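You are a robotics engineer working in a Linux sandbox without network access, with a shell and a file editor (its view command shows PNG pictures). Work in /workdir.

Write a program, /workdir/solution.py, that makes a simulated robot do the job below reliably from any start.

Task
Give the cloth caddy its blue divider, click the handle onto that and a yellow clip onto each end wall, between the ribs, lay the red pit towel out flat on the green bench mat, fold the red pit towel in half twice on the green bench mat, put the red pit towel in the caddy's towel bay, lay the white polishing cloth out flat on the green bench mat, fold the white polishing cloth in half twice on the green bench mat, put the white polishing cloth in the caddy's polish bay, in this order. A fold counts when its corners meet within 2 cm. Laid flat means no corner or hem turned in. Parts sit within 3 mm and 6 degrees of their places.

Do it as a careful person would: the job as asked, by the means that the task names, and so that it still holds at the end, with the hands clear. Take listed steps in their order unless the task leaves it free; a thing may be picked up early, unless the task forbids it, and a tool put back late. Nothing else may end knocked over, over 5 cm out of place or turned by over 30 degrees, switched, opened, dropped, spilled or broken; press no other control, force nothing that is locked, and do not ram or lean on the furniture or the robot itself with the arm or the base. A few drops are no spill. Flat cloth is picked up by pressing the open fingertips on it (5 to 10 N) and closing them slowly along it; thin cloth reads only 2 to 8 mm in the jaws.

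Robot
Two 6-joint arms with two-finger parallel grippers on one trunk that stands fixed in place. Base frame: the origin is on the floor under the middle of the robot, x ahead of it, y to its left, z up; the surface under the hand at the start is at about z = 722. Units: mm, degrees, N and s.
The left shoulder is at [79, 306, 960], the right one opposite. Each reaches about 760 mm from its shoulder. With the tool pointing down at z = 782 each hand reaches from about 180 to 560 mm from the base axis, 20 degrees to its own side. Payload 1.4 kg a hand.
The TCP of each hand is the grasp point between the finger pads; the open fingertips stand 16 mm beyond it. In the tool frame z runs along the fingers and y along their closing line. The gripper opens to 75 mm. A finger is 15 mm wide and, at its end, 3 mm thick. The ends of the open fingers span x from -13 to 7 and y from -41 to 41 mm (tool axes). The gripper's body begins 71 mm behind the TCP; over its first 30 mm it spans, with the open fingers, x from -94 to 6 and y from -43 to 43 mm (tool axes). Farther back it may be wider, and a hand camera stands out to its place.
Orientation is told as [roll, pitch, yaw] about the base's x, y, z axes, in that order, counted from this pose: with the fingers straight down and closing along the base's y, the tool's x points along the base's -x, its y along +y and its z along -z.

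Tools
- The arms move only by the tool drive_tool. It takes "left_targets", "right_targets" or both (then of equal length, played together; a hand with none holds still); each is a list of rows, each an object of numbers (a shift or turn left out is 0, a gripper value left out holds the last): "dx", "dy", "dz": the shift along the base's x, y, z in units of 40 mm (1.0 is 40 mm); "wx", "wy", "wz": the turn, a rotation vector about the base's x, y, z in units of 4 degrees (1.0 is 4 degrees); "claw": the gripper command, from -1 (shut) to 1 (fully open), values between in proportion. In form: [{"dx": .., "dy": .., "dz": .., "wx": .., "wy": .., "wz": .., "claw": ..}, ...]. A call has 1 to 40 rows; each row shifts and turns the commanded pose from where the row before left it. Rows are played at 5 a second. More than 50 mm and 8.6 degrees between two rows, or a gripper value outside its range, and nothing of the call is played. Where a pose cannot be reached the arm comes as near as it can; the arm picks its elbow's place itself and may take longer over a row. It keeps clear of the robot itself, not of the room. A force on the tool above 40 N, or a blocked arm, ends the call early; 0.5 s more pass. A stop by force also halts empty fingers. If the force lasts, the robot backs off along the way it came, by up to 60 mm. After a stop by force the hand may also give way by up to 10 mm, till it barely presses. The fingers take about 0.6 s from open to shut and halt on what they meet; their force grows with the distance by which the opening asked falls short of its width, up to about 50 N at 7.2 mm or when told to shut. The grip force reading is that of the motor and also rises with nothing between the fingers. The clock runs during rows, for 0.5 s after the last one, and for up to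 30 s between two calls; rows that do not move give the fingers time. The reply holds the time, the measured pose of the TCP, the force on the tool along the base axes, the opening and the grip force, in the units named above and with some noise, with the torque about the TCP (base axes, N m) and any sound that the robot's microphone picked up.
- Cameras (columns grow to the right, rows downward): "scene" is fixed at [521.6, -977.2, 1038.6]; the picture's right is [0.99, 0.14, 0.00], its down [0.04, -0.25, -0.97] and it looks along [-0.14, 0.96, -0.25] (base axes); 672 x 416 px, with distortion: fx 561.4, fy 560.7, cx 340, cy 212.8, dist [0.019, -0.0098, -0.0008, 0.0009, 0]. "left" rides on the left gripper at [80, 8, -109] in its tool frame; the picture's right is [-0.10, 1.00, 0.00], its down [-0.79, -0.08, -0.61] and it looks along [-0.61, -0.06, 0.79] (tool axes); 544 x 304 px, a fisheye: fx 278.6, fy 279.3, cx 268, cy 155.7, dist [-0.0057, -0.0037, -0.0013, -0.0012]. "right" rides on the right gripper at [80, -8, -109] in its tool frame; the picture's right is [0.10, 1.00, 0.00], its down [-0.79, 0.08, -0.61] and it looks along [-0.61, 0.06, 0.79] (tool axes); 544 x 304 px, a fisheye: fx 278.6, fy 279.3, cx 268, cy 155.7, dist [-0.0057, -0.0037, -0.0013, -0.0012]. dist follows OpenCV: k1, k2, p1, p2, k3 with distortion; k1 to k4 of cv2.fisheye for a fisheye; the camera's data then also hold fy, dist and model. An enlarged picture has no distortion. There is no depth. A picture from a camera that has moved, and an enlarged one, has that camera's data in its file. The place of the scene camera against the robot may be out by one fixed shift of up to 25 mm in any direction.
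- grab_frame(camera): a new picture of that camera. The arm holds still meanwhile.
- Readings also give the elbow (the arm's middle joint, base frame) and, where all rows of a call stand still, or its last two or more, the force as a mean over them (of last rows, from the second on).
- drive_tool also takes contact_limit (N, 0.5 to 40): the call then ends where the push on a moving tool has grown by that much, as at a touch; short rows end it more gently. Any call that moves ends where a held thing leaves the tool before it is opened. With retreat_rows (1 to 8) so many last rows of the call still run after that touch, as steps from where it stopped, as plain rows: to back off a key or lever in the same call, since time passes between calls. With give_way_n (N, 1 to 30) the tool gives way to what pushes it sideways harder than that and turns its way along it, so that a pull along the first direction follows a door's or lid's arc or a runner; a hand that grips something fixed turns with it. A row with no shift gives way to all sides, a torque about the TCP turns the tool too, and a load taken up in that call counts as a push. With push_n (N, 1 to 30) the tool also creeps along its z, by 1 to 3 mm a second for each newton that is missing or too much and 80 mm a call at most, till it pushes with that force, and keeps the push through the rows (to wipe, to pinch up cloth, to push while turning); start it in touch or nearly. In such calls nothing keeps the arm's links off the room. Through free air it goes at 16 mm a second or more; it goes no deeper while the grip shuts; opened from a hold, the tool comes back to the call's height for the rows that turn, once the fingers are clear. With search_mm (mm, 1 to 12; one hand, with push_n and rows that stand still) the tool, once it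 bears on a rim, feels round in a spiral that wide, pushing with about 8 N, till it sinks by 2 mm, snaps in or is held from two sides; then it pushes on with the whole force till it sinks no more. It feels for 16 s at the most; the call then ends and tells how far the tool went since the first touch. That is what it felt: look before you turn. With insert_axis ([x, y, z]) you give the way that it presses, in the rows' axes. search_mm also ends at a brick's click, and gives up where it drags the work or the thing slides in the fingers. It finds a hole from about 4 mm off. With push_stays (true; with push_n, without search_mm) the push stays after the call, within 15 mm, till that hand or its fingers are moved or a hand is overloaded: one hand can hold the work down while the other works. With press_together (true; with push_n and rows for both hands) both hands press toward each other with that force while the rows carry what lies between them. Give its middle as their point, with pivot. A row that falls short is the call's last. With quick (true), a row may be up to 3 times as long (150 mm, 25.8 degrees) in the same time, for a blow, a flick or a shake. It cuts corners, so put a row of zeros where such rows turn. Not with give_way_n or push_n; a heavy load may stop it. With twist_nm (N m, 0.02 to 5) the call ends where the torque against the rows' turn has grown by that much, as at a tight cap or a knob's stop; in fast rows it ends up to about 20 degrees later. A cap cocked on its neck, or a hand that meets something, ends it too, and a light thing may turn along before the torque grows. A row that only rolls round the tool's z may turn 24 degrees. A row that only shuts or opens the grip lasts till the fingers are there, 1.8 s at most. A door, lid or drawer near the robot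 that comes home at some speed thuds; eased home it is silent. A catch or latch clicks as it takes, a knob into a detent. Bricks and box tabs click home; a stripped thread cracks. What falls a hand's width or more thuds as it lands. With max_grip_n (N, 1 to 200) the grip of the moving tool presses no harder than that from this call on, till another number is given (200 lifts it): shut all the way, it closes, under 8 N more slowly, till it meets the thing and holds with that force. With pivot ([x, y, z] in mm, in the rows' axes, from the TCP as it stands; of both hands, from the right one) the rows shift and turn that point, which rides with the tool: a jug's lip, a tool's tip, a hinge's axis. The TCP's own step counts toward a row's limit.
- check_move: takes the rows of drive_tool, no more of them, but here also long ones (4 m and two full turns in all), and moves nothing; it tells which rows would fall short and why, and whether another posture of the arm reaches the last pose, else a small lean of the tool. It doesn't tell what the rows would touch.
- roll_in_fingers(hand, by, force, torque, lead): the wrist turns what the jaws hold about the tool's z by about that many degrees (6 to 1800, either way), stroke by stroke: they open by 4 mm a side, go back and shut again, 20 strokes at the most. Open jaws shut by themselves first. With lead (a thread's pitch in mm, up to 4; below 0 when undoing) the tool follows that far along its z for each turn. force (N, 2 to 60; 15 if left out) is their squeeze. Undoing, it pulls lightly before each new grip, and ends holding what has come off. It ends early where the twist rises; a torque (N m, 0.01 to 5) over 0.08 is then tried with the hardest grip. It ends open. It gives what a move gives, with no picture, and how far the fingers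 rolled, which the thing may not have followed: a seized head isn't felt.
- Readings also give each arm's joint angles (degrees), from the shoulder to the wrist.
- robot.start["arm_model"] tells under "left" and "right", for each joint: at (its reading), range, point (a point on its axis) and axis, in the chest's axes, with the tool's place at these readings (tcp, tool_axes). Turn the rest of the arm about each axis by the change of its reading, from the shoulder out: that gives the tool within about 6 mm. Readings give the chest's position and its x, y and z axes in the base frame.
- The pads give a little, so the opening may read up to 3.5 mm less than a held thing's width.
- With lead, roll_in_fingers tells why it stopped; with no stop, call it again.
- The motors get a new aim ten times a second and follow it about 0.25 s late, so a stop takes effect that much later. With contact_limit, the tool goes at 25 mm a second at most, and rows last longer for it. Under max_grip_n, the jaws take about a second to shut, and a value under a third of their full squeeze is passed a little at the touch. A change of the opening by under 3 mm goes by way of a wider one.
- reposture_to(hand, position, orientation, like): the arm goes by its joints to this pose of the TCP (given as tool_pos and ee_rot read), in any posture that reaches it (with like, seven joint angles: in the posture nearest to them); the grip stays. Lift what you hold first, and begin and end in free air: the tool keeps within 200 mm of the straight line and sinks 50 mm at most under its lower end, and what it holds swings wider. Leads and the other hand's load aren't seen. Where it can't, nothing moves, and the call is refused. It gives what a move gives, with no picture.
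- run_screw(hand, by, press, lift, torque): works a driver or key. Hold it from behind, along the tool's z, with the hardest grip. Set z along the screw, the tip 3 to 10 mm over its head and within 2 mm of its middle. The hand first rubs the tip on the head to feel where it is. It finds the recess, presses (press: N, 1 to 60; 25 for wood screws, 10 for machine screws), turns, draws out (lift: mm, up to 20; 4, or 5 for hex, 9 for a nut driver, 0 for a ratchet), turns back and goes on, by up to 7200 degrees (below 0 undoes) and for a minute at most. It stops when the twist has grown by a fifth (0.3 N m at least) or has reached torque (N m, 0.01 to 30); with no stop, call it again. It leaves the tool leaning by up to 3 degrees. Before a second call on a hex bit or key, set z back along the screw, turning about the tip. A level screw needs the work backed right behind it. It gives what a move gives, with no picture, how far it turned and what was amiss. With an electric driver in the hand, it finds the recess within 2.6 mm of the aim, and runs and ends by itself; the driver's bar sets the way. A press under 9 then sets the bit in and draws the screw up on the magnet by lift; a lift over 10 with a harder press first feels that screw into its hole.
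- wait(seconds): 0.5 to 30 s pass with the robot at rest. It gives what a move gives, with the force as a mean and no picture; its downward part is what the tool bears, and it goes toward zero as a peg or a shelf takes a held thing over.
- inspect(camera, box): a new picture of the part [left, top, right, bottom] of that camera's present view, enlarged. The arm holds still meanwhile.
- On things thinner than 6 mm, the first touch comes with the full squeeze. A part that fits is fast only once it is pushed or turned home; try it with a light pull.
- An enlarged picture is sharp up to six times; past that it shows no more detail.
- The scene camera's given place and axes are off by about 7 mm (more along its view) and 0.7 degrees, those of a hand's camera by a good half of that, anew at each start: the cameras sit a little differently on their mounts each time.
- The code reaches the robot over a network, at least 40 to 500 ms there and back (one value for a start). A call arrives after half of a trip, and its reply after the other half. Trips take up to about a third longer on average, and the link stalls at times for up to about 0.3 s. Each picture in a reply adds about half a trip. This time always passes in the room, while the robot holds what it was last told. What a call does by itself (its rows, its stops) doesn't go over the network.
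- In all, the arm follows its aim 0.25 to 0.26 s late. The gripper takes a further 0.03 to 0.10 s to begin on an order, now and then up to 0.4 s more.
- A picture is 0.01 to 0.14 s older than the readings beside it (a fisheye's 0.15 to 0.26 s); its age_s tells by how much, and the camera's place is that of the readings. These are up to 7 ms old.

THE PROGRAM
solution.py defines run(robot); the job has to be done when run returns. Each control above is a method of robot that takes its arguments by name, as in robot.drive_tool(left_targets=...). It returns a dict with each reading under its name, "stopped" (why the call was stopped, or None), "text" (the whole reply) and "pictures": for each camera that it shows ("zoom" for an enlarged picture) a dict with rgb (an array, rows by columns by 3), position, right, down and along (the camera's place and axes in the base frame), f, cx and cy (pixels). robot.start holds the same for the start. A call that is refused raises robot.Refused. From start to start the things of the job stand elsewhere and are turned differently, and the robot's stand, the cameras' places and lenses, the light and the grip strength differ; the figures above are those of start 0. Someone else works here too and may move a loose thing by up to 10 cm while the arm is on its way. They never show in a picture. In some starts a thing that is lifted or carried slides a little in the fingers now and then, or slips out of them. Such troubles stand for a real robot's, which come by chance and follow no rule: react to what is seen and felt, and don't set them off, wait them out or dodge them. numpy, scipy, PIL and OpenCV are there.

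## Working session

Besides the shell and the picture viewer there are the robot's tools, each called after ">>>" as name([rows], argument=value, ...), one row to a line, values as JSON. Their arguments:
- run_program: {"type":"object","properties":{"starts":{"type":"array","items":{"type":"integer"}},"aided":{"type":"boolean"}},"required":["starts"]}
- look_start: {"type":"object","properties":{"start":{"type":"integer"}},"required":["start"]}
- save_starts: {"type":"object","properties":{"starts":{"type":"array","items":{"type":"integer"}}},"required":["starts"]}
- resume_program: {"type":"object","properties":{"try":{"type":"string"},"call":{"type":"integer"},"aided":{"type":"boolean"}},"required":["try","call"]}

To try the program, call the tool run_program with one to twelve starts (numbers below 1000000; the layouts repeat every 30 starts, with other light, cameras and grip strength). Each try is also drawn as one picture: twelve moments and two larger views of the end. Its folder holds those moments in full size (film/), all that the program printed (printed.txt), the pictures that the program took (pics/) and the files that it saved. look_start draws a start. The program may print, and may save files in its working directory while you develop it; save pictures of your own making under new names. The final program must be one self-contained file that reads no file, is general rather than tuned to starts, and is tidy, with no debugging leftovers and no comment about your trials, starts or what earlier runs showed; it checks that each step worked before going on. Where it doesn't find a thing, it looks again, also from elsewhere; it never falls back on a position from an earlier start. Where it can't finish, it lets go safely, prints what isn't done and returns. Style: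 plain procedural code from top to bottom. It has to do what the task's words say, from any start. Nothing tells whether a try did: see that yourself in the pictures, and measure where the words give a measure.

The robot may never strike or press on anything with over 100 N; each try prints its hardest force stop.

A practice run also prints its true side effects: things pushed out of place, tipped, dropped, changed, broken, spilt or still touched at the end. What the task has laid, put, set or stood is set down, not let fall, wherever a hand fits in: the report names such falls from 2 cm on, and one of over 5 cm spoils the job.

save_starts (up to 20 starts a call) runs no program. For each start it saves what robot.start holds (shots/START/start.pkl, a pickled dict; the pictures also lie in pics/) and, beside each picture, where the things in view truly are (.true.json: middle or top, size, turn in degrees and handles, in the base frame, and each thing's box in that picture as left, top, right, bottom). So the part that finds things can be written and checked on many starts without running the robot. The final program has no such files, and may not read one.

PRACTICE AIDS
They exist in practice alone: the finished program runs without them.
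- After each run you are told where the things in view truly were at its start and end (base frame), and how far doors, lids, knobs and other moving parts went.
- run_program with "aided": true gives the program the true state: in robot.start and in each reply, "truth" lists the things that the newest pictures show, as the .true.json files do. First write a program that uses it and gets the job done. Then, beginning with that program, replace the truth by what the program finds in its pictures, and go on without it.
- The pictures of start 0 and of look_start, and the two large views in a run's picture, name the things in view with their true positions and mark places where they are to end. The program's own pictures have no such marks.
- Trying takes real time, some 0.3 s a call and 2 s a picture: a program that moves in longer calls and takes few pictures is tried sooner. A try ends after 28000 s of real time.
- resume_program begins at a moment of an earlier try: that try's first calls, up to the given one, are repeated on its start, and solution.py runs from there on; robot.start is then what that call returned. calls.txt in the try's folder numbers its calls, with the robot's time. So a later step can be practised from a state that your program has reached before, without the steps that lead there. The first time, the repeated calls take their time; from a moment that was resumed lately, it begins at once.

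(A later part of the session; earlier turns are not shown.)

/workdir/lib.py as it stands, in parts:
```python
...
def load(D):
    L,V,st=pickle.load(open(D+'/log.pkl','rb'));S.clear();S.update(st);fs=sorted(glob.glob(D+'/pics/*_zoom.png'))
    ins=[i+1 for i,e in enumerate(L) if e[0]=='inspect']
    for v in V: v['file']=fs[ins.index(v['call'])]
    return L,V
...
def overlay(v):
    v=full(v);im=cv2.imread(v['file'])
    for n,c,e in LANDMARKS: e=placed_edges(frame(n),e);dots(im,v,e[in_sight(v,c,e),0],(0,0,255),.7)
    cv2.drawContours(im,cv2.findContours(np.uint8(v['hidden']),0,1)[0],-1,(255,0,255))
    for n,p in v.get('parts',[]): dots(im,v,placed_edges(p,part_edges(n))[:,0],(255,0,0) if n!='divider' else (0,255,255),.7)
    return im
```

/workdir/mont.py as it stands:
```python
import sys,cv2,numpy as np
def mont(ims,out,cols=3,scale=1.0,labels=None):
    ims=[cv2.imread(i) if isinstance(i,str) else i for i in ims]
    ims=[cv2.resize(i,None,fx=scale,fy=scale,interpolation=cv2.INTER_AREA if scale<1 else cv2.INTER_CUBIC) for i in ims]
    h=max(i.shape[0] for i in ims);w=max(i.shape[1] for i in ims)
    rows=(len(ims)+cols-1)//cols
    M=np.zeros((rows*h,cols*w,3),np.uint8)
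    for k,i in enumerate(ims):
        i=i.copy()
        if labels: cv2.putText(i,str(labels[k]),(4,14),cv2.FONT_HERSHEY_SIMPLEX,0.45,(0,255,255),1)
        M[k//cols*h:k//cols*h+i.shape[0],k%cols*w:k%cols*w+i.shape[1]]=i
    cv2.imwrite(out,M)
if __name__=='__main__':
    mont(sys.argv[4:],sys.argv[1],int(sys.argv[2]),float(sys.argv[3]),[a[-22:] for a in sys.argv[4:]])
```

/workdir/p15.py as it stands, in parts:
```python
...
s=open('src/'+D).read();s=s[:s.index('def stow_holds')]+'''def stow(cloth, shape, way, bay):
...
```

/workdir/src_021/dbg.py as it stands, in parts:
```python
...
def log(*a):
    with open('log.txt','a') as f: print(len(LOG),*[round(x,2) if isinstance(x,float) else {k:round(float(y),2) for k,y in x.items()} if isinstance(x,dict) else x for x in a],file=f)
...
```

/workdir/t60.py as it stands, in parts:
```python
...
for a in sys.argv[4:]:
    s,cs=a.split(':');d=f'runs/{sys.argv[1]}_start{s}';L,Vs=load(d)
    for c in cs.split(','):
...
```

```bash
cd /workdir; cat src/b_vision.py
```

```text
# ---------------------------------------------------------------- pictures

WIDE, AHEAD, BELOW, FINGERS = [60, 0, 484, 200], [90, 0, 454, 200], [90, 0, 454, 60], [170, 60, 370, 260]
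MAT_TOP, FLOOR, RIM = TABLE + 2, TABLE + 4, TABLE + 44
MAT, CADDY, LABEL = np.array([320.0, 330.0, 2.0]), np.array([358.0, 178.0, 43.6]), np.array([42.0, 120.0, 0.0])


def finger_points(gap, side, margin=0.0):
    """Points on one finger, in the tool frame."""
    points = []
    for z in np.r_[16 + margin, 12:-36:-4, -45, -57, -66]:
        thickness = np.interp(-z, [-16, 13, 57], [3, 6, 24])
        for x in np.linspace(7 + margin, -6 - margin - (16 - z), 6):
            points += [[x, side * (gap / 2 + y), z] for y in (-margin, thickness / 2, thickness + margin)]
    return np.array(points)


def box_corners(size, centre=(0, 0, 0)):
    return np.array([[x, y, z] for x in (-0.5, 0.5) for y in (-0.5, 0.5) for z in (-0.5, 0.5)]) * size + centre


def project(view, points):
    seen = local(view['camera'], points)
    return seen[..., :2] / np.maximum(seen[..., 2:], 1) * view['f'] + view['centre']


def cover(view, points):
    """The pixels that a convex body covers."""
    mask = np.zeros(view['rgb'].shape[:2], np.uint8)
    cv2.fillConvexPoly(mask, cv2.convexHull(np.clip(project(view, points), -9999, 9999).round().astype(np.int32)), 1)
    return mask > 0


def camera_mount(hand, errors):
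    return S['mount'][hand][0] + errors[6:9], turn(errors[9:12]) @ S['mount'][hand][1]


def camera_pose(view, errors):
    return compose(true_pose(view['hand'], view['read'], errors), camera_mount(view['hand'], errors))


def picture_pose(picture):
    u, _, v = np.linalg.svd(np.column_stack([picture['right'], picture['down'], picture['along']]))
    return np.array(picture['position'], float), u @ v


def look(hand, box=AHEAD):
    """Takes an undistorted picture with a hand's camera."""
    if S['queue'][hand]:
        pause(hand, 1)
    play()
    renew_commands()
    picture = S['robot'].inspect(camera=hand, box=box)['pictures']['zoom']
    view = {'hand': hand, 'rgb': np.asarray(picture['rgb'], np.float32), 'f': picture['f'],
            'centre': np.array([picture['cx'], picture['cy']]) - 0.4,
            'read': compose(picture_pose(picture), invert(S['mount'][hand]))}
    view['camera'] = camera_pose(view, errors_of(hand))
    view['tool'] = true_pose(hand, view['read'], errors_of(hand))
    view['hidden'] = cover(view, place(view['tool'], box_corners([100, 130, 40], [-42, 0, -82])))
    for side in (-1, 1):
        view['hidden'] |= cover(view, place(view['tool'], finger_points(opening(hand), side, 1.2)))
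    return view


def blanked(view, boxes):
    """A copy of a view in which what some boxes cover counts as hidden."""
    hidden = view['hidden'].copy()
    for pose, size in boxes:
        corners = place(pose, box_corners(size + 3))
        if local(view['camera'], corners)[:, 2].min() > 10:
            hidden |= cover(view, corners)
    return dict(view, hidden=hidden)


def paler(hue, among):
    """Above zero where a hue is much weaker than in the pixels that show it clearly."""
    clear = hue[among & (hue > 0.26)]
    return (np.median(clear) if len(clear) > 500 else 0.45) - 0.2 - hue


def tint(view, name):
    """A picture that is above zero on things of one colour, with NaN where the hand is in the way."""
    red, green, blue = view['rgb'].transpose(2, 0, 1)
    light = (red + green + blue) / 3 + 10
    around = cv2.blur(light, (61, 61))
    value = {'green': lambda: np.minimum(green - red - 0.15 * light, green - blue) / around,
             'not green': lambda: np.minimum(0.2 - (green - red) / light, 0.2),
             'grey': lambda: 1.5 * (0.12 * light - green + blue) / around,
             'dark': lambda: 0.6 - 0.8 * light / around,
             'black': lambda: np.log(60 / light),
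             'wood': lambda: np.minimum(red - green, green - blue - 0.18 * light) / around,
             'yellow': lambda: np.minimum(np.minimum(green - 0.4 * red - 0.6 * blue - 0.27 * light, 2 * red - 1.7 * green) / light, 0.2),
             'blue': lambda: np.minimum(np.minimum(green - red - 0.4 * light, 2 * blue - 1.9 * green) / light, 0.25),
             'red': lambda: (red - 1.5 * green + 0.5 * blue - 0.3 * light) / around,
             'white': lambda: np.min([paler((green - red) / light, green > blue), paler((red - blue) / light, green > 0.7 * red), light / 70 - 1], 0)}[name]()
    value[view['hidden']] = np.nan
    return value


def sample(image, pixels):
    pixels = pixels.astype(np.float32)
    return cv2.remap(image, pixels[..., 0], pixels[..., 1], cv2.INTER_LINEAR, borderValue=(np.nan,) * 3)


def ground(centre, radius, step):
    """A level square grid of points; rows run along y and columns along x."""
    x, y = np.meshgrid(*[np.arange(-radius, radius + step / 2, step)] * 2)
    return np.dstack([x, y, 0 * x]) + centre


def find_rectangle(evidence, grid, size, border):
    """The pose of the rectangle that best holds positive evidence with negative evidence around it, and its score."""
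    step = grid[0, 1, 0] - grid[0, 0, 0]
    patch = ground(np.zeros(3), step * int((length(size[:2]) / 2 + border) / step + 1), step)
    evidence = np.nan_to_num(evidence).astype(np.float32)
    best = None, -1.0
    for angle in np.arange(-90, 90, 3 if size[0] > 100 else 6):
        beyond = (np.abs(patch @ yaw(angle))[..., :2] - size[:2] / 2).max(axis=2)
        inside, ring = beyond < 0, (beyond >= 0) & (beyond < border)
        score = cv2.filter2D(evidence, -1, np.float32(0.6 * inside / inside.sum() - 0.4 * ring / ring.sum()), borderType=cv2.BORDER_CONSTANT)
        _, top, _, (column, row) = cv2.minMaxLoc(score)
        if top > best[1]:
            best = (grid[row, column], yaw(angle)), top
    return best


def box_edges(size, centre, margin, spacing, top_only=False):
    """Points along a box's edges: for each its place and the normals of the two faces that meet there."""
    axes, edges = np.eye(3), []
    for along, first, second in ((1, 0, 2), (0, 1, 2)) + (() if top_only else ((2, 0, 1),)):
        half = size[along] / 2 - margin
        for one in (-axes[first], axes[first]):
            for other in ((UP,) if top_only else (-axes[second], axes[second])):
                for offset in np.linspace(-half, half, int(2 * half / spacing) + 1):
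                    edges.append([centre + (one + other) * size / 2 + offset * axes[along], one, other])
    return np.array(edges)


def placed_edges(pose, edges):
    edges = edges @ pose[1].T
    edges[:, 0] += pose[0]
    return edges


def find_edges(view, image, edges, span, outermost=False):
    """Looks across each edge for the steepest outward fall of the image. Gives which were found, where, and the normals."""
    pixels = project(view, edges[:, 0])
    normals = unit(project(view, edges[:, 0] + np.cross(edges[:, 1], edges[:, 2])) - pixels)[:, ::-1] * [1, -1]
    normals *= np.sign(((project(view, edges[:, 0] + edges[:, 1]) - pixels) * normals).sum(1))[:, None]
    offsets = np.arange(-span - 2, span + 2.1, 0.5)
    profile = sample(image, pixels[:, None] + normals[:, None] * offsets[:, None])
    fall = np.nan_to_num(profile[:, :-4] - profile[:, 4:])
    border = np.nancumsum(np.clip(10 * profile, -0.5, 1), axis=1).argmax(1)
    if outermost:
        fall[np.abs(offsets[2:-2] - offsets[border, None]) > 4] = 0
    peak, each = fall[:, 1:-1].argmax(1) + 1, np.arange(len(edges))
    before, top, after = fall[each, peak - 1], fall[each, peak], fall[each, peak + 1]
    offset = offsets[peak + 2] + 0.25 * (before - after) / np.minimum(before - 2 * top + after, -1e-9)
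    found = (top > 0.17) & (before > 0) & (after > 0) & (top >= before) & (top >= after)
    return found, pixels + normals * offset[:, None], normals


def misfit(view, points, pixels, normals):
    """How far points project from pixels along the normals, and the gradient of that by the points' places."""
    seen = local(view['camera'], points)
    slope = np.c_[normals, -(normals * seen[:, :2]).sum(1) / seen[:, 2]] * view['f'] / seen[:, 2:]
    return ((project(view, points) - pixels) * normals).sum(1), slope @ view['camera'][1].T


def by_motion(points, gradient, pivot):
    """The gradient by a shift and a turn of all points about a pivot."""
    return np.c_[gradient, np.radians(np.cross(points - pivot, gradient))]


def weights(residual, scale):
    return 0.2 / (1 + (residual / scale) ** 2) ** 2 / scale ** 2


def narrowing(span):
    return [(width, 0.45 * width - 0.75) for width in (45, 32, 20, 12, 7, 4, 3) if width <= span]


# ---------------------------------------------------------------- the mat, the caddy and the arms' errors

def frame(name, calibration=None):
    """The pose of the mat's or the caddy's middle, at floor level."""
    x, y, angle = (S['calibration'] if calibration is None else calibration)[SLOT[name]]
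    return np.array([x, y, 0.0]), yaw(angle)


def set_frame(name, pose):
    slot = SLOT[name]
    S['calibration'][slot] = pose[0][0], pose[0][1], bearing(pose[1][:, 0])
    S['covariance'][slot, :] = S['covariance'][:, slot] = 0
    S['covariance'][slot, slot] = np.diag([400.0, 400.0, 25.0])


def fitted_parts():
    """The boxes (pose, size) of what has been put on or into the caddy."""
    return [(compose(frame('caddy'), pose), size) for pose, size in S['fitted']]


def loosen(name, distance):
    """Allows for the mat or the caddy having moved by about a distance."""
    S['covariance'][SLOT[name], SLOT[name]] += np.diag([distance, distance, distance / 3]) ** 2


LANDMARKS = [('mat', 'green', box_edges(MAT, (TABLE + 1) * UP, 15, 6, True)),
             ('caddy', 'grey', box_edges(CADDY, (TABLE + CADDY[2] / 2) * UP, 12, 6, True)),
             ('caddy', 'dark', np.vstack([box_edges(LABEL, np.array([x, 0, FLOOR + 0.6]), 3, 3, True) for x in (-69, 109)]))]


def sight_crossing(view, points, z):
    """Where the lines of sight to the points pass a height."""
    sight = view['camera'][0] - points
    return points + sight * (z - points[..., 2:]) / sight[..., 2:]


def over_caddy(view, points, z, margin):
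    return (np.abs(local(frame('caddy'), sight_crossing(view, points, z))[..., :2]) < CADDY[:2] / 2 + margin).all(-1)


def in_sight(view, colour, edges):
    if colour == 'green':
        return ~(over_caddy(view, edges[:, 0], RIM, 6) | over_caddy(view, edges[:, 0], RIM - 20, 6))
    if colour == 'grey':
        return ((view['camera'][0] - edges[:, 0]) * edges[:, 1]).sum(1) < -10
    return over_caddy(view, edges[:, 0], RIM, -9)


def motion_between(first, second):
    return np.r_[second[0] - first[0], turn_vector(second[1] @ first[1].T)]


def view_spread(view):
    """The covariance of the camera's shift and turn that the play in the joints leaves open."""
    hand = view['hand']
    cameras = [compose(forward(hand, inverse(hand, view['read']) + step), S['mount'][hand]) for step in np.eye(7, 6, -1) * RATTLE]
    motions = np.array([motion_between(cameras[0], camera) for camera in cameras[1:]])
    return motions.T @ motions + np.diag([0.3] * 3 + [0.08] * 3) ** 2


def locate(view, span=12, names=('caddy', 'mat'), least=0.5):
    """Fits the calibration to the edges of the mat, the caddy and its labels.

    Tells whether at least a share of the first named one's edges fit; if not, nothing is changed."""
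    slot, count = SLOT[view['hand']], len(S['calibration'])
    prior = np.r_[S['calibration'], np.zeros(6)]  # the last six: what this one view is off by besides
    certainty = np.linalg.inv(block_diag(S['covariance'], view_spread(view)))
    camera = camera_pose(view, prior[slot])
    moves = np.c_[np.zeros((6, count)), np.eye(6)]
    for index, step in enumerate(np.eye(21) * 0.01):
        moves[:, slot.start + index] = motion_between(camera, camera_pose(view, prior[slot] + step)) / 0.01
    held = [(compose(view['tool'], invert(carry['grip'])), carry['size']) for hand, carry in S['held'].items() if hand == view['hand']]
    free = blanked(view, fitted_parts() + held)
    landmarks = [(name, colour, edges, tint(free, colour)) for name, colour, edges in LANDMARKS if name in names]
    state, first_guess = prior.copy(), camera
    view['camera'] = camera
    for width, scale in narrowing(span):
        matches, shown = [], dict.fromkeys(names, 8)
        for name, colour, edges, image in landmarks:
            placed = placed_edges(frame(name, state), edges)
            visible = in_sight(view, colour, placed) & np.isfinite(sample(image, project(view, placed[:, :1]))[:, 0])
            found, pixels, normals = find_edges(view, image, placed, width, colour == 'dark' and width > 4)
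            found &= visible
            matches.append((name, edges[found, 0], pixels[found], normals[found]))
            shown[name] += visible.sum()
        for _ in range(3):
            normal, pull, fitting = certainty.copy(), certainty @ (state - prior), dict.fromkeys(names, 8)
            for name, points, pixels, normals in matches:
                points = place(frame(name, state), points)
                residual, gradient = misfit(view, points, pixels, normals)
                jacobian = -by_motion(points, gradient, view['camera'][0]) @ moves
                jacobian[:, SLOT[name]] = by_motion(points, gradient, frame(name, state)[0])[:, [0, 1, 5]]
                weighted = jacobian.T * weights(residual, scale)
                normal, pull = normal + weighted @ jacobian, pull + weighted @ residual
                fitting[name] += (np.abs(residual) < 1.2).sum()
            state -= np.linalg.solve(normal, pull)
            camera = camera_pose(view, state[slot])
            view['camera'] = camera[0] + state[-6:-3], turn(state[-3:]) @ camera[1]
    fits = fitting[names[0]] >= least * shown[names[0]]
    note('locate', {name: fitting[name] / shown[name] for name in names}, (state - prior)[42:48])
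    if fits:
        S['calibration'], S['covariance'] = state[:count], np.linalg.inv(normal)[:count, :count]
    else:
        view['camera'] = first_guess
    view['tool'] = compose(view['camera'], invert(camera_mount(view['hand'], errors_of(view['hand']))))
    return fits


def fingertip_pixel(view, near):
    """The topmost point of the dark finger that reaches up to about a pixel, or None."""
    left, top = np.maximum(near.astype(int) - 70, 0)
    window = cv2.GaussianBlur(view['rgb'], (0, 0), 0.8)[top:top + 170, left:left + 140]
    vividness = window.max(2) - window.min(2) + 0.2 * window[..., 1]
    _, labels, stats, _ = cv2.connectedComponentsWithStats(np.uint8(vividness < np.percentile(vividness, [2, 65]).mean()))
    if len(stats) < 2:
        return None
    rows, columns = np.nonzero(labels == 1 + stats[1:, cv2.CC_STAT_AREA].argmax())
    return np.array([left + columns[rows < rows.min() + 4].mean(), top + rows.min() - 0.5]) if rows.min() > 1 else None


def measure_fingertips(hand):
    """Fixes the camera's place on the hand from where the open fingertips show against the mat."""
    for x, y, height in ((-40, 50, 230), (-70, 90, 200), (0, 60, 200), (-50, 10, 200)):
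        travel(hand, sight_pose(hand, place(frame('mat'), [x, y - 55 * (hand == 'right'), MAT_TOP]), height, slant=0.58), 75)
        view, slot = look(hand, FINGERS), SLOT[hand]
        ends = [[6.6, side * (opening(hand) / 2 + 0.8), 15.7] for side in (-1, 1)]
        shown = np.array([project(dict(view, camera=camera_mount(hand, errors_of(hand) + step)), ends) for step in np.eye(22, 21, -1) * 0.01])
        seen = [fingertip_pixel(view, pixel) for pixel in shown[0]]
        if any(pixel is None for pixel in seen):
            continue
        surprise, jacobian = (seen - shown[0]).ravel(), np.zeros((4, len(S['calibration'])))
        jacobian[:, slot] = (shown[1:] - shown[0]).reshape(21, 4).T / 0.01
        weight = np.linalg.inv(jacobian @ S['covariance'] @ jacobian.T + np.eye(4) * 0.5)
        note('fingertips', surprise, surprise @ weight @ surprise)
        if surprise @ weight @ surprise < 40:
            gain = S['covariance'] @ jacobian.T @ weight
            S['calibration'], S['covariance'] = S['calibration'] + gain @ surprise, S['covariance'] - gain @ jacobian @ S['covariance']
            return
    raise RuntimeError(f'the {hand} fingertips do not show against the mat')


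def find_landmark(name, views):
    """Finds the mat or the caddy in views from high above the bench."""
    size, colour = (MAT, 'green') if name == 'mat' else (CADDY, 'grey')
    grid = ground(np.array([480, 0, TABLE + size[2]]), 520, 5)
    evidence = sum(np.nan_to_num(np.sign(sample(tint(view, colour), project(view, grid)))) for view in views)
    wood = np.any([sample(tint(view, 'wood'), project(view, grid)) > 0 for view in views], axis=0)
    bench = np.zeros(wood.shape, np.uint8)
    if wood.any():
        cv2.fillConvexPoly(bench, cv2.convexHull(cv2.findNonZero(np.uint8(wood))), 1)
    pose, score = find_rectangle(np.sign(evidence) * bench, grid, size, 20)
    if score > 0.5:
        set_frame(name, (pose[0], yaw(wrap(bearing(pose[1][:, 0]), 90 if name == 'mat' else 180))))
    return score > 0.5


def parking(hand):
    return reach(hand, np.array([270.0, 330.0, 930.0] if hand == 'left' else [245.0, -430.0, 950.0]))


def park(hand):
    travel(hand, parking(hand))


def change_to(hand):
    """Takes the other hand out of this one's way."""
    park('left' if hand == 'right' else 'right')
    play()


def sight_pose(hand, point, height, spin=0, least_tilt=0, slant=0.2):
    """A pose whose camera, at a height over a point, sees it at a slant to the fingers' direction (the tips are at 0.58)."""
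    poses = []
    for tilt in range(least_tilt, 62, 2):
        rotation = yaw(outward(hand, point)) @ turn([0, -tilt, 0]) @ yaw(spin) @ DOWN
        sight = rotation @ [-slant, 0, 1]
        poses.append((point + sight * height / min(sight[2], -0.3) - rotation @ S['mount'][hand][0], rotation))
        if reserve(hand, poses[-1]) > 4:
            return poses[-1]
    return max(poses, key=lambda pose: reserve(hand, pose))


def calibrate_on(hand, name, stances, refind):
    """Looks at the mat or the caddy in each stance (height, spin, tilt), until the model fits what the camera sees."""
    fitted = 0
    for stance in stances + [(340, 25, 0), (340, -25, 0)]:
        travel(hand, sight_pose(hand, at_height(frame(name)[0], TABLE), *stance))
        view = look(hand, WIDE)
        if refind and not fitted and not find_landmark(name, [view]):
            continue
        if locate(view, 45, (name,), 0.6):
            fitted += 1
        if fitted == len(stances):
            return
    raise RuntimeError(f'the {name} does not show as expected')


def caddy_in_place(view):
    """Fits the caddy in a view. If it is not about where it was, finds it anew from above and says so."""
    loosen('caddy', 1)
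    if locate(view, 12, least=0.7):
        return True
    loosen('caddy', 4)
    if locate(view, 32, least=0.55) or locate(view, 12, least=0.35):
        return True
    calibrate_on(view['hand'], 'caddy', [(340, 0, 0)], True)
    return False


def survey():
    """Finds the mat and the caddy, and calibrates both arms and cameras on them."""
    views = []
    for x, y, tilt in ((370, 170, 9), (330, 260, 3), (430, 120, 27)):
        plan_together({hand: reach(hand, np.array([x, y * SIDE[hand], 1030.0]), tilt) for hand in SIDE}, claw=75)
        views += [look(hand, WIDE) for hand in SIDE]
        if find_landmark('mat', views) and find_landmark('caddy', views):
            break
    else:
        raise RuntimeError('the mat and the caddy were not both found')
    park('left')
    measure_fingertips('right')
    calibrate_on('right', 'mat', [(340, 0, 0), (340, 70, 0), (340, -70, 0), (200, 0, 36)], True)
    change_to('left')
    measure_fingertips('left')
    calibrate_on('left', 'mat', [(340, 0, 0)], False)
    calibrate_on('left', 'caddy', [(340, 0, 0), (340, -70, 0), (340, 70, 0), (190, 20, 40)], True)
```

```bash
cd /workdir; cat > a1.py <<'EOF'
import sys,re,glob,numpy as np
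num=lambda s:np.array([float(x) for x in s.split()])
for d in sorted(glob.glob(f'runs/{sys.argv[1]}_start*')):
    print('##',d[-3:]);line=''
    for l in open(d+'/log.txt'):
        m=re.match(r'(\d+) (above|dipped|released|pressed|pushed|FINAL) (\w+) felt (\[.*?\]|0) true \[(.*?)\] (\S+) (\S+)',l)
        if ' carry ' in l and line: print(line);line=''
        if not m: continue
        t=num(m[5])
        if len(sys.argv)>2 and m[3] not in sys.argv[2:]: continue
        if m[2]=='above':
            f=num(m[4][1:-1]);b=t-f
            if not line: line=f'{m[1]} {m[3]} yaw {m[6]} tilt {m[7]}:'
            line+=' b(%.1f,%.1f,%.0f)'%tuple(b)
        elif m[2]=='dipped': line+='t(%.0f,%.0f,%.0f)'%tuple(t)
        elif m[2] in('released','pressed'): line+=' %s(%.0f,%.0f,%.0f)'%(m[2][:3].upper(),*t)
    print(line)
EOF
python3 a1.py 022 | cut -c1-420
```

```text
## 210
65 divider yaw -1.0 tilt 2: b(-0.6,1.1,-0)t(0,1,41) b(0.1,0.1,0)t(-2,-1,39) REL(0,0,0) PRE(0,0,0)
129 handle yaw 0.0 tilt 2: b(2.0,0.1,1)t(2,-0,11) b(1.4,-0.5,0)t(4,-0,10) b(2.0,0.4,0)t(3,-2,11) b(2.3,-0.9,0)t(5,-0,11) b(1.3,0.5,-0)t(2,1,11) b(-0.1,1.5,0)t(-2,4,12) b(1.0,0.9,0)t(3,-2,10) b(2.1,0.1,0)t(-3,-0,10) b(2.3,-0.2,0)t(7,1,11) b(1.5,0.1,-0)t(2,-3,10) b(1.8,0.8,0)t(3,3,11)
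296 handle yaw 0.0 tilt 3: b(2.0,0.7,1)t(-0,3,8) REL(-0,1,0)
324 clip yaw -1.0 tilt 1: b(2.1,0.6,0)t(2,3,13) b(1.8,0.7,0)t(2,2,14) b(1.0,1.4,1)t(-0,3,13) b(1.6,0.6,0)t(4,5,14) b(1.8,1.2,1)t(2,2,14) b(0.6,1.9,1)t(-2,4,14) b(2.4,0.3,1)t(4,-1,14) b(2.3,0.9,0)t(-0,-0,9) REL(-0,-0,0)
440 clip yaw 0.0 tilt 2: b(-0.8,-2.3,-1)t(0,-4,13) b(0.7,0.2,-0)t(0,1,13) REL(-0,1,1) PRE(-0,0,0)
## 211
53 divider yaw 0.0 tilt 1: b(-0.5,-1.0,0)t(-0,-1,37) REL(0,-0,0) PRE(0,0,0) PRE(0,0,0) PRE(0,0,0)
118 divider yaw 0.0 tilt 0: b(-0.6,-0.9,-1)t(-0,-1,36) REL(-0,-0,0) PRE(0,0,0) PRE(0,0,0) PRE(0,0,0)
195 handle yaw 0.0 tilt 1: b(-1.0,0.8,0)t(2,-1,11) b(-1.3,0.7,-0)t(-1,0,8) REL(-0,0,0)
232 clip yaw 0.0 tilt 2: b(-1.2,1.2,1)t(-2,3,13) b(0.3,-0.2,0)t(-1,-1,13) REL(0,-1,1) PRE(0,-1,0)
288 clip yaw -1.0 tilt 2: b(-0.5,-1.3,-2)t(-0,-1,12) REL(0,1,1) PRE(0,1,0)
## 212
91 divider yaw 0.0 tilt 1: b(-1.0,-1.3,0)t(-9,-1,37) b(-0.9,-0.2,0)t(-2,-1,39) REL(0,0,0) PRE(0,0,0) PRE(0,0,0) PRE(0,0,0)
176 divider yaw 0.0 tilt 1: b(-1.1,-0.4,-2)t(-1,2,39) b(-1.3,0.7,-0)t(-1,1,38) b(-5.2,-1.2,-0)t(-6,-2,40) b(-3.8,0.7,0)t(-0,-1,36) REL(-0,-1,0) PRE(0,-1,0) PRE(0,-1,0) PRE(1,-1,0)
271 handle yaw 0.0 tilt 2: b(-2.4,-0.5,0)t(-2,-2,11) REL(-1,-1,0)
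295 clip yaw -1.0 tilt 1: b(-2.2,1.7,0)t(-2,1,12) b(-1.5,0.1,-0)t(-2,1,12) b(-3.2,0.4,-0)t(-4,-1,14) b(-2.4,0.8,0)t(-1,0,9) REL(-0,-1,0)
350 clip yaw -1.0 tilt 1: b(1.0,-2.4,-0)t(1,-3,13) b(1.8,-1.5,0)t(-1,0,11) REL(-1,0,1) PRE(0,0,0)
## 213
68 divider yaw -1.0 tilt 1: b(-0.1,-0.6,-0)t(2,-1,37) REL(0,-1,0)
119 handle yaw 0.0 tilt 0: b(2.3,0.1,1)t(4,-0,10) b(1.5,-1.1,0)t(1,-1,11) REL(0,-1,0)
183 clip yaw 1.0 tilt 1: b(0.3,-1.6,-0)t(1,-2,14) b(-0.8,-0.4,1)t(-3,1,14) b(-0.3,-1.9,1)t(-3,-3,14) b(0.7,-1.3,0)t(4,-0,14) b(-0.3,-0.7,0)t(0,-2,13) b(-0.2,-0.4,-0)t(-1,-0,9) REL(-1,-1,1) PRE(-0,0,0)
364 clip yaw -1.0 tilt 179: b(0.8,-0.7,1)t(0,-0,15) b(1.8,-0.8,1)t(2,-2,15) b(2.2,-1.2,1)t(0,-4,15) b(2.0,-1.0,2)t(7,-0,17) b(1.8,0.1,1)t(2,1,14) b(1.3,-1.4,1)t(1,-1,16) b(0.7,0.4,1)t(2,-1,14) b(2.3,-0.4,1)t(1,-2,16) b(-0.2,-0.6,2)t(7,1,18)
## 216
62 divider yaw 0.0 tilt 2: b(-1.4,0.9,-1)t(-1,3,40) b(-0.4,0.2,-0)t(0,-0,41) REL(0,-1,0)
105 handle yaw 0.0 tilt 1: b(1.4,-22.4,1)t(1,-22,10) b(0.7,-22.8,1)t(-0,-22,10) b(1.6,-23.3,1)t(-1,-24,10) b(0.9,-21.7,1)t(-0,-19,10) b(1.2,-23.0,1)t(1,-21,10) b(0.8,-22.5,1)t(-1,-22,10) b(1.7,-21.7,1)t(4,-22,10) b(1.5,-23.5,1)t(-2,-24,10) b(0.1,-23.7,1)t(5,-22,10) b(-2.3,-21.7,1)t(-2,-24,10) b(1.8,-22.3,1)t(2,-19,10)
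249 handle yaw -1.0 tilt 2: b(1.0,-23.1,0)t(2,-24,11) b(-2.3,-20.1,0)t(-2,-19,10) b(0.2,-21.5,-0)t(-1,-22,10) b(0.7,-20.7,-1)t(3,-20,10) b(0.9,-21.9,0)t(4,-24,12) b(0.2,-21.7,0)t(-1,-21,10) b(-0.1,-23.0,0)t(1,-25,10) b(-0.8,-21.5,0)t(-6,-23,10) b(-1.0,-22.3,-0)t(4,-21,11) b(0.6,-22.5,0)t(0,-26,10) b(0.1,-20.9,-0)t(1,-18,10)
416 handle yaw -1.0 tilt 3: b(0.8,-21.4,2)t(3,-22,12) b(1.2,-21.9,2)t(1,-22,11) b(0.3,-21.0,2)t(-1,-23,11) b(1.2,-20.8,1)t(5,-19,12) b(-0.2,-20.7,3)t(-2,-20,12) b(1.0,-22.2,1)t(1,-21,13) b(0.5,-20.8,1)t(3,-24,11) b(0.1,-23.0,1)t(-4,-25,12)
## 217
61 divider yaw 0.0 tilt 2: b(0.3,0.4,-0)t(0,-0,39) REL(0,-0,0) PRE(0,0,0) PRE(0,0,0)
116 handle yaw 0.0 tilt 2: b(2.5,-14.2,1)t(2,-16,11) b(2.8,-13.1,0)t(3,-14,10) b(2.8,-14.5,0)t(2,-15,10) b(1.5,-13.5,-0)t(2,-13,10) b(1.1,-12.7,0)t(0,-11,10) b(2.1,-13.6,1)t(-1,-11,9) b(2.9,-13.8,0)t(3,-15,10) b(2.7,-13.4,1)t(-2,-15,9) b(3.4,-12.3,0)t(7,-11,10) b(3.1,-13.5,0)t(1,-16,10) b(2.1,-13.3,0)t(1,-11,10)
273 handle yaw 1.0 tilt 1: b(2.2,-6.1,1)t(2,-5,10) b(2.4,-4.6,1)t(2,-4,10) b(2.8,-3.6,1)t(-1,-5,9) b(3.3,-4.6,1)t(4,-4,10) b(2.8,-4.7,1)t(2,-5,10) b(2.6,-5.7,1)t(0,-2,9) REL(0,-1,0)
361 clip yaw -2.0 tilt 1: b(2.5,-0.8,1)t(3,-2,14) b(2.5,-1.0,0)t(2,1,14) b(4.4,-3.5,0)t(4,-6,14) b(2.5,-0.5,1)t(3,0,14) b(2.1,-0.1,1)t(2,0,14) b(3.3,0.3,1)t(0,3,14) b(2.9,-0.2,1)t(4,-2,14) b(2.5,0.2,0)t(-1,0,11) REL(0,-1,0)

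## 225
72 divider yaw 0.0 tilt 1: b(-0.4,-0.6,0)t(-2,-0,41) REL(0,-1,0) PRE(0,0,0) PRE(0,0,0) PRE(0,0,0)
139 handle yaw 0.0 tilt 1: b(-2.5,1.2,-1)t(-2,2,9) REL(-1,-0,0)
252 clip yaw 1.0 tilt 92: b(-0.3,-0.2,-2)t(0,-2,10) b(1.1,-0.3,-3)t(0,0,10) b(-2.7,1.3,-2)t(-7,1,10) b(0.1,-0.4,-2)t(2,-1,10) b(1.2,0.8,-2)t(1,0,10) b(-0.5,-1.4,-2)t(-4,0,10) b(-0.9,1.9,-2)t(-1,2,10) b(-1.2,-0.6,-2)t(-6,-3,10) b(-1.3,-1.1,-2)t(0,1,10) b(-1.7,-1.5,-2)t(-2,-4,11) b(-0.5,-2.2,-2)t(-3,1,10)
458 clip yaw 1.0 tilt 91: b(1.6,-0.9,-3)t(2,-2,10) b(3.7,0.3,-3)t(4,0,10) b(3.1,-0.1,-3)t(2,1,10) b(3.4,0.3,-3)t(4,1,10) b(2.3,-0.8,-2)t(2,-2,10) b(4.1,-1.1,-3)t(2,1,10) b(3.6,0.1,-3)t(6,-2,11)
## 227

## 232

## 234
71 divider yaw 0.0 tilt 2: b(0.7,0.3,-1)t(0,1,39) REL(0,0,0)
115 handle yaw -1.0 tilt 1: b(-0.7,0.7,0)t(-1,0,10) REL(-1,-2,0)
145 clip yaw 0.0 tilt 3: b(-2.7,-0.6,2)t(-2,0,14) b(0.6,-2.9,1)t(2,-6,14) b(0.5,-2.4,2)t(-1,-2,14) REL(1,-1,1) PRE(0,0,0)

## 235
77 divider yaw -1.0 tilt 0: b(-0.9,-1.0,-1)t(-1,-3,39) b(-2.7,-2.4,-2)t(-4,-2,40) b(1.4,0.5,0)t(-1,-1,37) REL(0,0,0)
165 handle yaw 1.0 tilt 1: b(1.8,-16.6,-0)t(3,-15,10) b(2.4,-17.3,-1)t(1,-17,9) b(3.2,-16.3,-0)t(1,-16,10) b(2.5,-17.6,1)t(6,-17,10) b(2.8,-16.2,0)t(2,-14,10) b(2.0,-17.6,-1)t(-1,-16,10) b(1.8,-17.0,0)t(3,-19,10) b(3.3,-17.9,-1)t(0,-18,9) b(4.7,-19.4,-1)t(8,-18,10) b(4.4,-19.3,-1)t(5,-22,11) b(2.3,-16.8,-2)t(1,-14,8)
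341 handle yaw 1.0 tilt 1: b(1.7,-13.5,0)t(0,-12,10) b(2.1,-13.3,-0)t(2,-13,10) b(2.6,-12.8,-0)t(3,-14,10) b(1.4,-11.7,-2)t(5,-13,10) b(2.5,-11.4,-0)t(3,-11,10) b(1.4,-13.7,-0)t(2,-14,10) b(0.6,-11.1,-0)t(0,-12,10) b(2.3,-13.6,0)t(-1,-16,10) b(1.6,-11.4,-0)t(3,-10,10) b(3.2,-14.4,-0)t(4,-16,10) b(2.5,-11.8,0)t(0,-10,10)
506 handle yaw 1.0 tilt 2: b(2.5,0.4,-1)t(4,-0,11) b(2.0,0.9,-2)t(3,1,11) b(2.4,1.6,-2)t(2,-1,10) b(2.0,1.4,-1)t(3,2,10) b(2.2,0.9,-1)t(1,1,7) REL(0,-1,0)

## 239
93 divider yaw 0.0 tilt 1: b(-7.3,-1.1,-0)t(-7,0,42) b(-6.7,0.5,1)t(-7,-2,40) b(-7.6,-1.0,0)t(-10,-2,40) REL(-10,0,0)
174 divider yaw 0.0 tilt 0: b(-0.3,0.1,-1)t(-1,0,39) REL(0,0,0) PRE(0,0,0) PRE(0,0,0) PRE(0,0,0)
252 handle yaw 0.0 tilt 2: b(-2.1,0.4,-0)t(-6,3,10) b(-4.6,0.4,-0)t(-6,0,10) b(-2.4,-0.6,-2)t(-4,-4,11) b(-1.8,0.5,-3)t(2,1,8) b(-2.7,-0.5,-1)t(-2,-1,3) REL(-0,-1,0)
367 clip yaw 0.0 tilt 1: b(-2.4,-1.3,0)t(-3,1,14) b(-3.3,-0.1,0)t(-1,-1,13) REL(-1,-1,0)
```

```bash
cd /workdir; cat lib.py | cut -c1-260; sed -n '/===== handle/,+42p' runs/022_start210/log.txt | cut -c1-170; echo; sed -n '/===== handle/,+28p' runs/022_start216/log.txt | cut -c1-170
```

```text
import glob,pickle,os,sys,json
from mont import mont
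exec(''.join(open(f).read() for f in sorted(glob.glob('/workdir/src/[a-d]_*.py'))))
np.set_printoptions(suppress=True,linewidth=200,precision=1,floatmode='fixed')
def load(D):
    L,V,st=pickle.load(open(D+'/log.pkl','rb'));S.clear();S.update(st);fs=sorted(glob.glob(D+'/pics/*_zoom.png'))
    ins=[i+1 for i,e in enumerate(L) if e[0]=='inspect']
    for v in V: v['file']=fs[ins.index(v['call'])]
    return L,V
def full(v):
    v=dict(v,rgb=cv2.imread(v['file'])[...,::-1].astype(np.float32));S['calibration']=v['cal'].copy()
    v['hidden']=cover(v,place(v['tool'],box_corners([100,130,40],[-42,0,-82])))
    for s in(-1,1): v['hidden']|=cover(v,place(v['tool'],finger_points(v['gap'],s,1.2)))
    return v
def dots(im,v,P,col,r=1):
    for u in project(v,np.reshape(P,(-1,3))):
        if abs(u).max()<2000: cv2.circle(im,tuple((u*8).round().astype(int).tolist()),int(r*8),col,-1,cv2.LINE_AA,3)
def overlay(v):
    v=full(v);im=cv2.imread(v['file'])
    for n,c,e in LANDMARKS: e=placed_edges(frame(n),e);dots(im,v,e[in_sight(v,c,e),0],(0,0,255),.7)
    cv2.drawContours(im,cv2.findContours(np.uint8(v['hidden']),0,1)[0],-1,(255,0,255))
    for n,p in v.get('parts',[]): dots(im,v,placed_edges(p,part_edges(n))[:,0],(255,0,0) if n!='divider' else (0,255,255),.7)
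    return im
102 ===== handle 0 145.2
105 locate {'caddy': 0.97, 'mat': 0.96} [ 0.1 -0.1 -0.0  0.1  0.9 -0.0]
107 locate {'caddy': 0.95, 'mat': 1.0} [ 0.0 -0.1 -0.0  0.1  0.6 -0.0]
107 spot clip 0.66
107 fit clip 0.85 err [-0.6 -0.0  0.2] 2.84 tilt 0 0.0
107 spot clip 0.64
107 fit clip 0.98 err [ 0.3 -0.8  0.2] -0.47 tilt 0 0.0
107 spot handle 0.68
107 fit handle 0.95 err [-0.3 -0.4  0.5] 0.01 tilt 0 0.0
107 carry left handle cost 0.0 w 20.0 tilt -0.0 [-3.0  0.0 -4.0] [459.6  95.5 788.0]
110 locate {'caddy': 0.89, 'mat': 0.91} [-0.0 -0.0  0.0 -0.1 -0.1  0.0]
110 fit handle 0.9 err [-0.1 -0.0  0.5] -0.06 tilt 0 0.01
111 line [-1.5  2.0]
112 locate {'caddy': 0.9, 'mat': 1.0} [-0.0 -0.0  0.0 -0.1 -0.0  0.0]
112 fit handle 0.76 err [-0.1  0.1  0.4] 0.11 tilt 0 0.01
112 line [-0.8  2.3]
113 line [-0.1  0.4]
114 locate {'caddy': 0.91, 'mat': 0.92} [-0.0  0.0  0.0 -0.1  0.0  0.0]
114 fit handle 0.83 err [-0.1  0.2  0.4] 0.11 tilt 0 0.01
114 line [1.3 0.9]
114 before grip handle felt [ 5.6 -4.0 22.7] true [ 0.1 -0.2 -0.4] 0.0 0
115 at grip [-2.8  0.5  0.5] [-0.3, 0.8, 0.9]
116 closed 18.8
119 fit handle 0.59 err [ 0.1 -0.8  0.3] -0.29 tilt 8 6.8
121 locate {'caddy': 0.9, 'mat': 0.98} [ 0.2 -0.2 -0.1  0.7 -1.3 -0.1]
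122 line [-1.8  3.3]
123 line [-0.8  0.6]
124 locate {'caddy': 0.9, 'mat': 0.98} [ 0.0 -0.1 -0.0 -0.0 -0.6  0.0]
124 line [-0.3  1.2]
125 line [ 0.4 -0.8]
126 locate {'caddy': 0.9, 'mat': 0.98} [-0.0  0.0  0.0 -0.2 -0.2  0.0]
126 line [ 0.3 -1.3]
127 line [ 1.1 -1.7]
128 line [0.6 0.3]
129 locate {'caddy': 0.9, 'mat': 0.98} [ 0.0 -0.0 -0.0  0.1 -0.2 -0.0]
129 line [ 0.5 -0.2]
129 above handle felt [ 1.6 -1.2 14.0] true [ 3.6 -1.1 15.0] 0.0 2
130 dipped handle felt [ 0.1 -0.0 10.1] true [ 1.6 -0.1 11.0] 0.0 1
131 lower 0.0 [0.4 0.4 9.6] [-2.7, 0.9, 4.4]
134 locate {'caddy': 0.9, 'mat': 0.95} [-0.0 -0.0 -0.0  0.2  0.2 -0.1]
135 line [-1.1 -1.1]
136 locate {'caddy': 0.9, 'mat': 0.97} [ 0.0 -0.0 -0.0  0.1 -0.1  0.0]
136 line [-2.0 -1.8]

86 ===== handle 0 123.2
89 locate {'caddy': 0.89, 'mat': 1.0} [-0.0 -0.0 -0.0 -0.2 -0.1 -0.0]
91 locate {'caddy': 0.89, 'mat': 1.0} [-0.1  0.1  0.0 -0.0 -0.3 -0.0]
91 spot clip 0.68
91 fit clip 0.99 err [-0.4 -0.1  0.1] 0.19 tilt 0 0.0
91 spot clip 0.67
91 fit clip 0.97 err [-0.5  0.4  0.2] 1.06 tilt 0 0.0
91 spot handle 0.55
91 fit handle 0.49 err [-25.6  -1.8  -0.0] 0.37 tilt 0 0.0
91 carry left handle cost 0.8 w 20.0 tilt 8.0 [-1.9  0.0 -4.3] [460.4  44.3 788.0]
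94 locate {'caddy': 0.79, 'mat': 1.0} [-0.2  0.1  0.0 -0.2 -0.1  0.0]
94 fit handle 0.5 err [-25.4  -1.9  -0.1] 0.28 tilt 0 0.0
95 line [-0.7  0.5]
96 locate {'caddy': 0.78, 'mat': 1.0} [-0.0  0.0 -0.0  0.0 -0.0 -0.0]
96 fit handle 0.49 err [-25.4  -1.8  -0.1] 0.43 tilt 0 0.0
96 line [0.4 0.6]
96 before grip handle felt [ 5.3 -4.1 25.6] true [25.4  1.8  0.1] -86.0 0
97 at grip [-0.5  1.2  1.0] [0.1, -0.9, 1.8]
98 closed 18.8
101 fit handle 0.11 err [-14.5  19.9  -2.8] 0.85 tilt 6 6.32
101 fit handle 0.11 err [-14.4  19.8  -2.9] 1.04 tilt 6 6.99
103 locate {'caddy': 0.83, 'mat': 0.98} [-0.1  0.1  0.0 -0.3  0.6 -0.0]
104 line [-0.3  0.5]
105 locate {'caddy': 0.84, 'mat': 0.98} [ 0.0 -0.0  0.0 -0.2  0.4  0.1]
105 line [0.8 0.6]
105 above handle felt [ 3.4 -1.7 18.2] true [  4.8 -24.1  19.0] 0.0 1
106 dipped handle felt [0.2 0.5 8.1] true [  0.8 -22.1  10.0] 0.0 0
107 lower 0.0 [0.9 0.6 8.6] [2.7, -2.3, 2.8]
110 locate {'caddy': 0.82, 'mat': 0.98} [-0.0 -0.0 -0.0  0.3  0.2 -0.1]
```

```bash
cd /workdir; cat mont.py; cat > a2.py <<'EOF'
from lib import *
# a2.py batch cols start:call,...
ims=[]
for a in sys.argv[3].split(','):
    s,c=a.split(':');raw=c.endswith('r');c=int(c.rstrip('r'));L,VV=load(f'runs/{sys.argv[1]}_start{s}');v=min(VV,key=lambda v:abs(v['call']-c))
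    im=cv2.imread(v['file']) if raw else overlay(v);cv2.putText(im,f'{s}:{v["call"]}',(4,18),0,.6,(0,255,255),2);ims.append(im)
h=max(i.shape[0] for i in ims);w=max(i.shape[1] for i in ims);n=int(sys.argv[2]);print([i.shape for i in ims])
ims=[np.pad(i,((0,h-i.shape[0]),(0,w-i.shape[1]),(0,0))) for i in ims];ims+=[0*ims[0]]*(-len(ims)%n)
cv2.imwrite('v/a.png',np.vstack([np.hstack(ims[i:i+n]) for i in range(0,len(ims),n)]))
EOF
python3 a2.py 022 3 210:119,210:129,216:89,216:91,216:96,216:101
```

```text
import sys,cv2,numpy as np
def mont(ims,out,cols=3,scale=1.0,labels=None):
    ims=[cv2.imread(i) if isinstance(i,str) else i for i in ims]
    ims=[cv2.resize(i,None,fx=scale,fy=scale,interpolation=cv2.INTER_AREA if scale<1 else cv2.INTER_CUBIC) for i in ims]
    h=max(i.shape[0] for i in ims);w=max(i.shape[1] for i in ims)
    rows=(len(ims)+cols-1)//cols
    M=np.zeros((rows*h,cols*w,3),np.uint8)
    for k,i in enumerate(ims):
        i=i.copy()
        if labels: cv2.putText(i,str(labels[k]),(4,14),cv2.FONT_HERSHEY_SIMPLEX,0.45,(0,255,255),1)
        M[k//cols*h:k//cols*h+i.shape[0],k%cols*w:k%cols*w+i.shape[1]]=i
    cv2.imwrite(out,M)
if __name__=='__main__':
    mont(sys.argv[4:],sys.argv[1],int(sys.argv[2]),float(sys.argv[3]),[a[-22:] for a in sys.argv[4:]])
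[(544, 544, 3), (544, 544, 3), (544, 544, 3), (544, 544, 3), (544, 544, 3), (544, 544, 3)]
```

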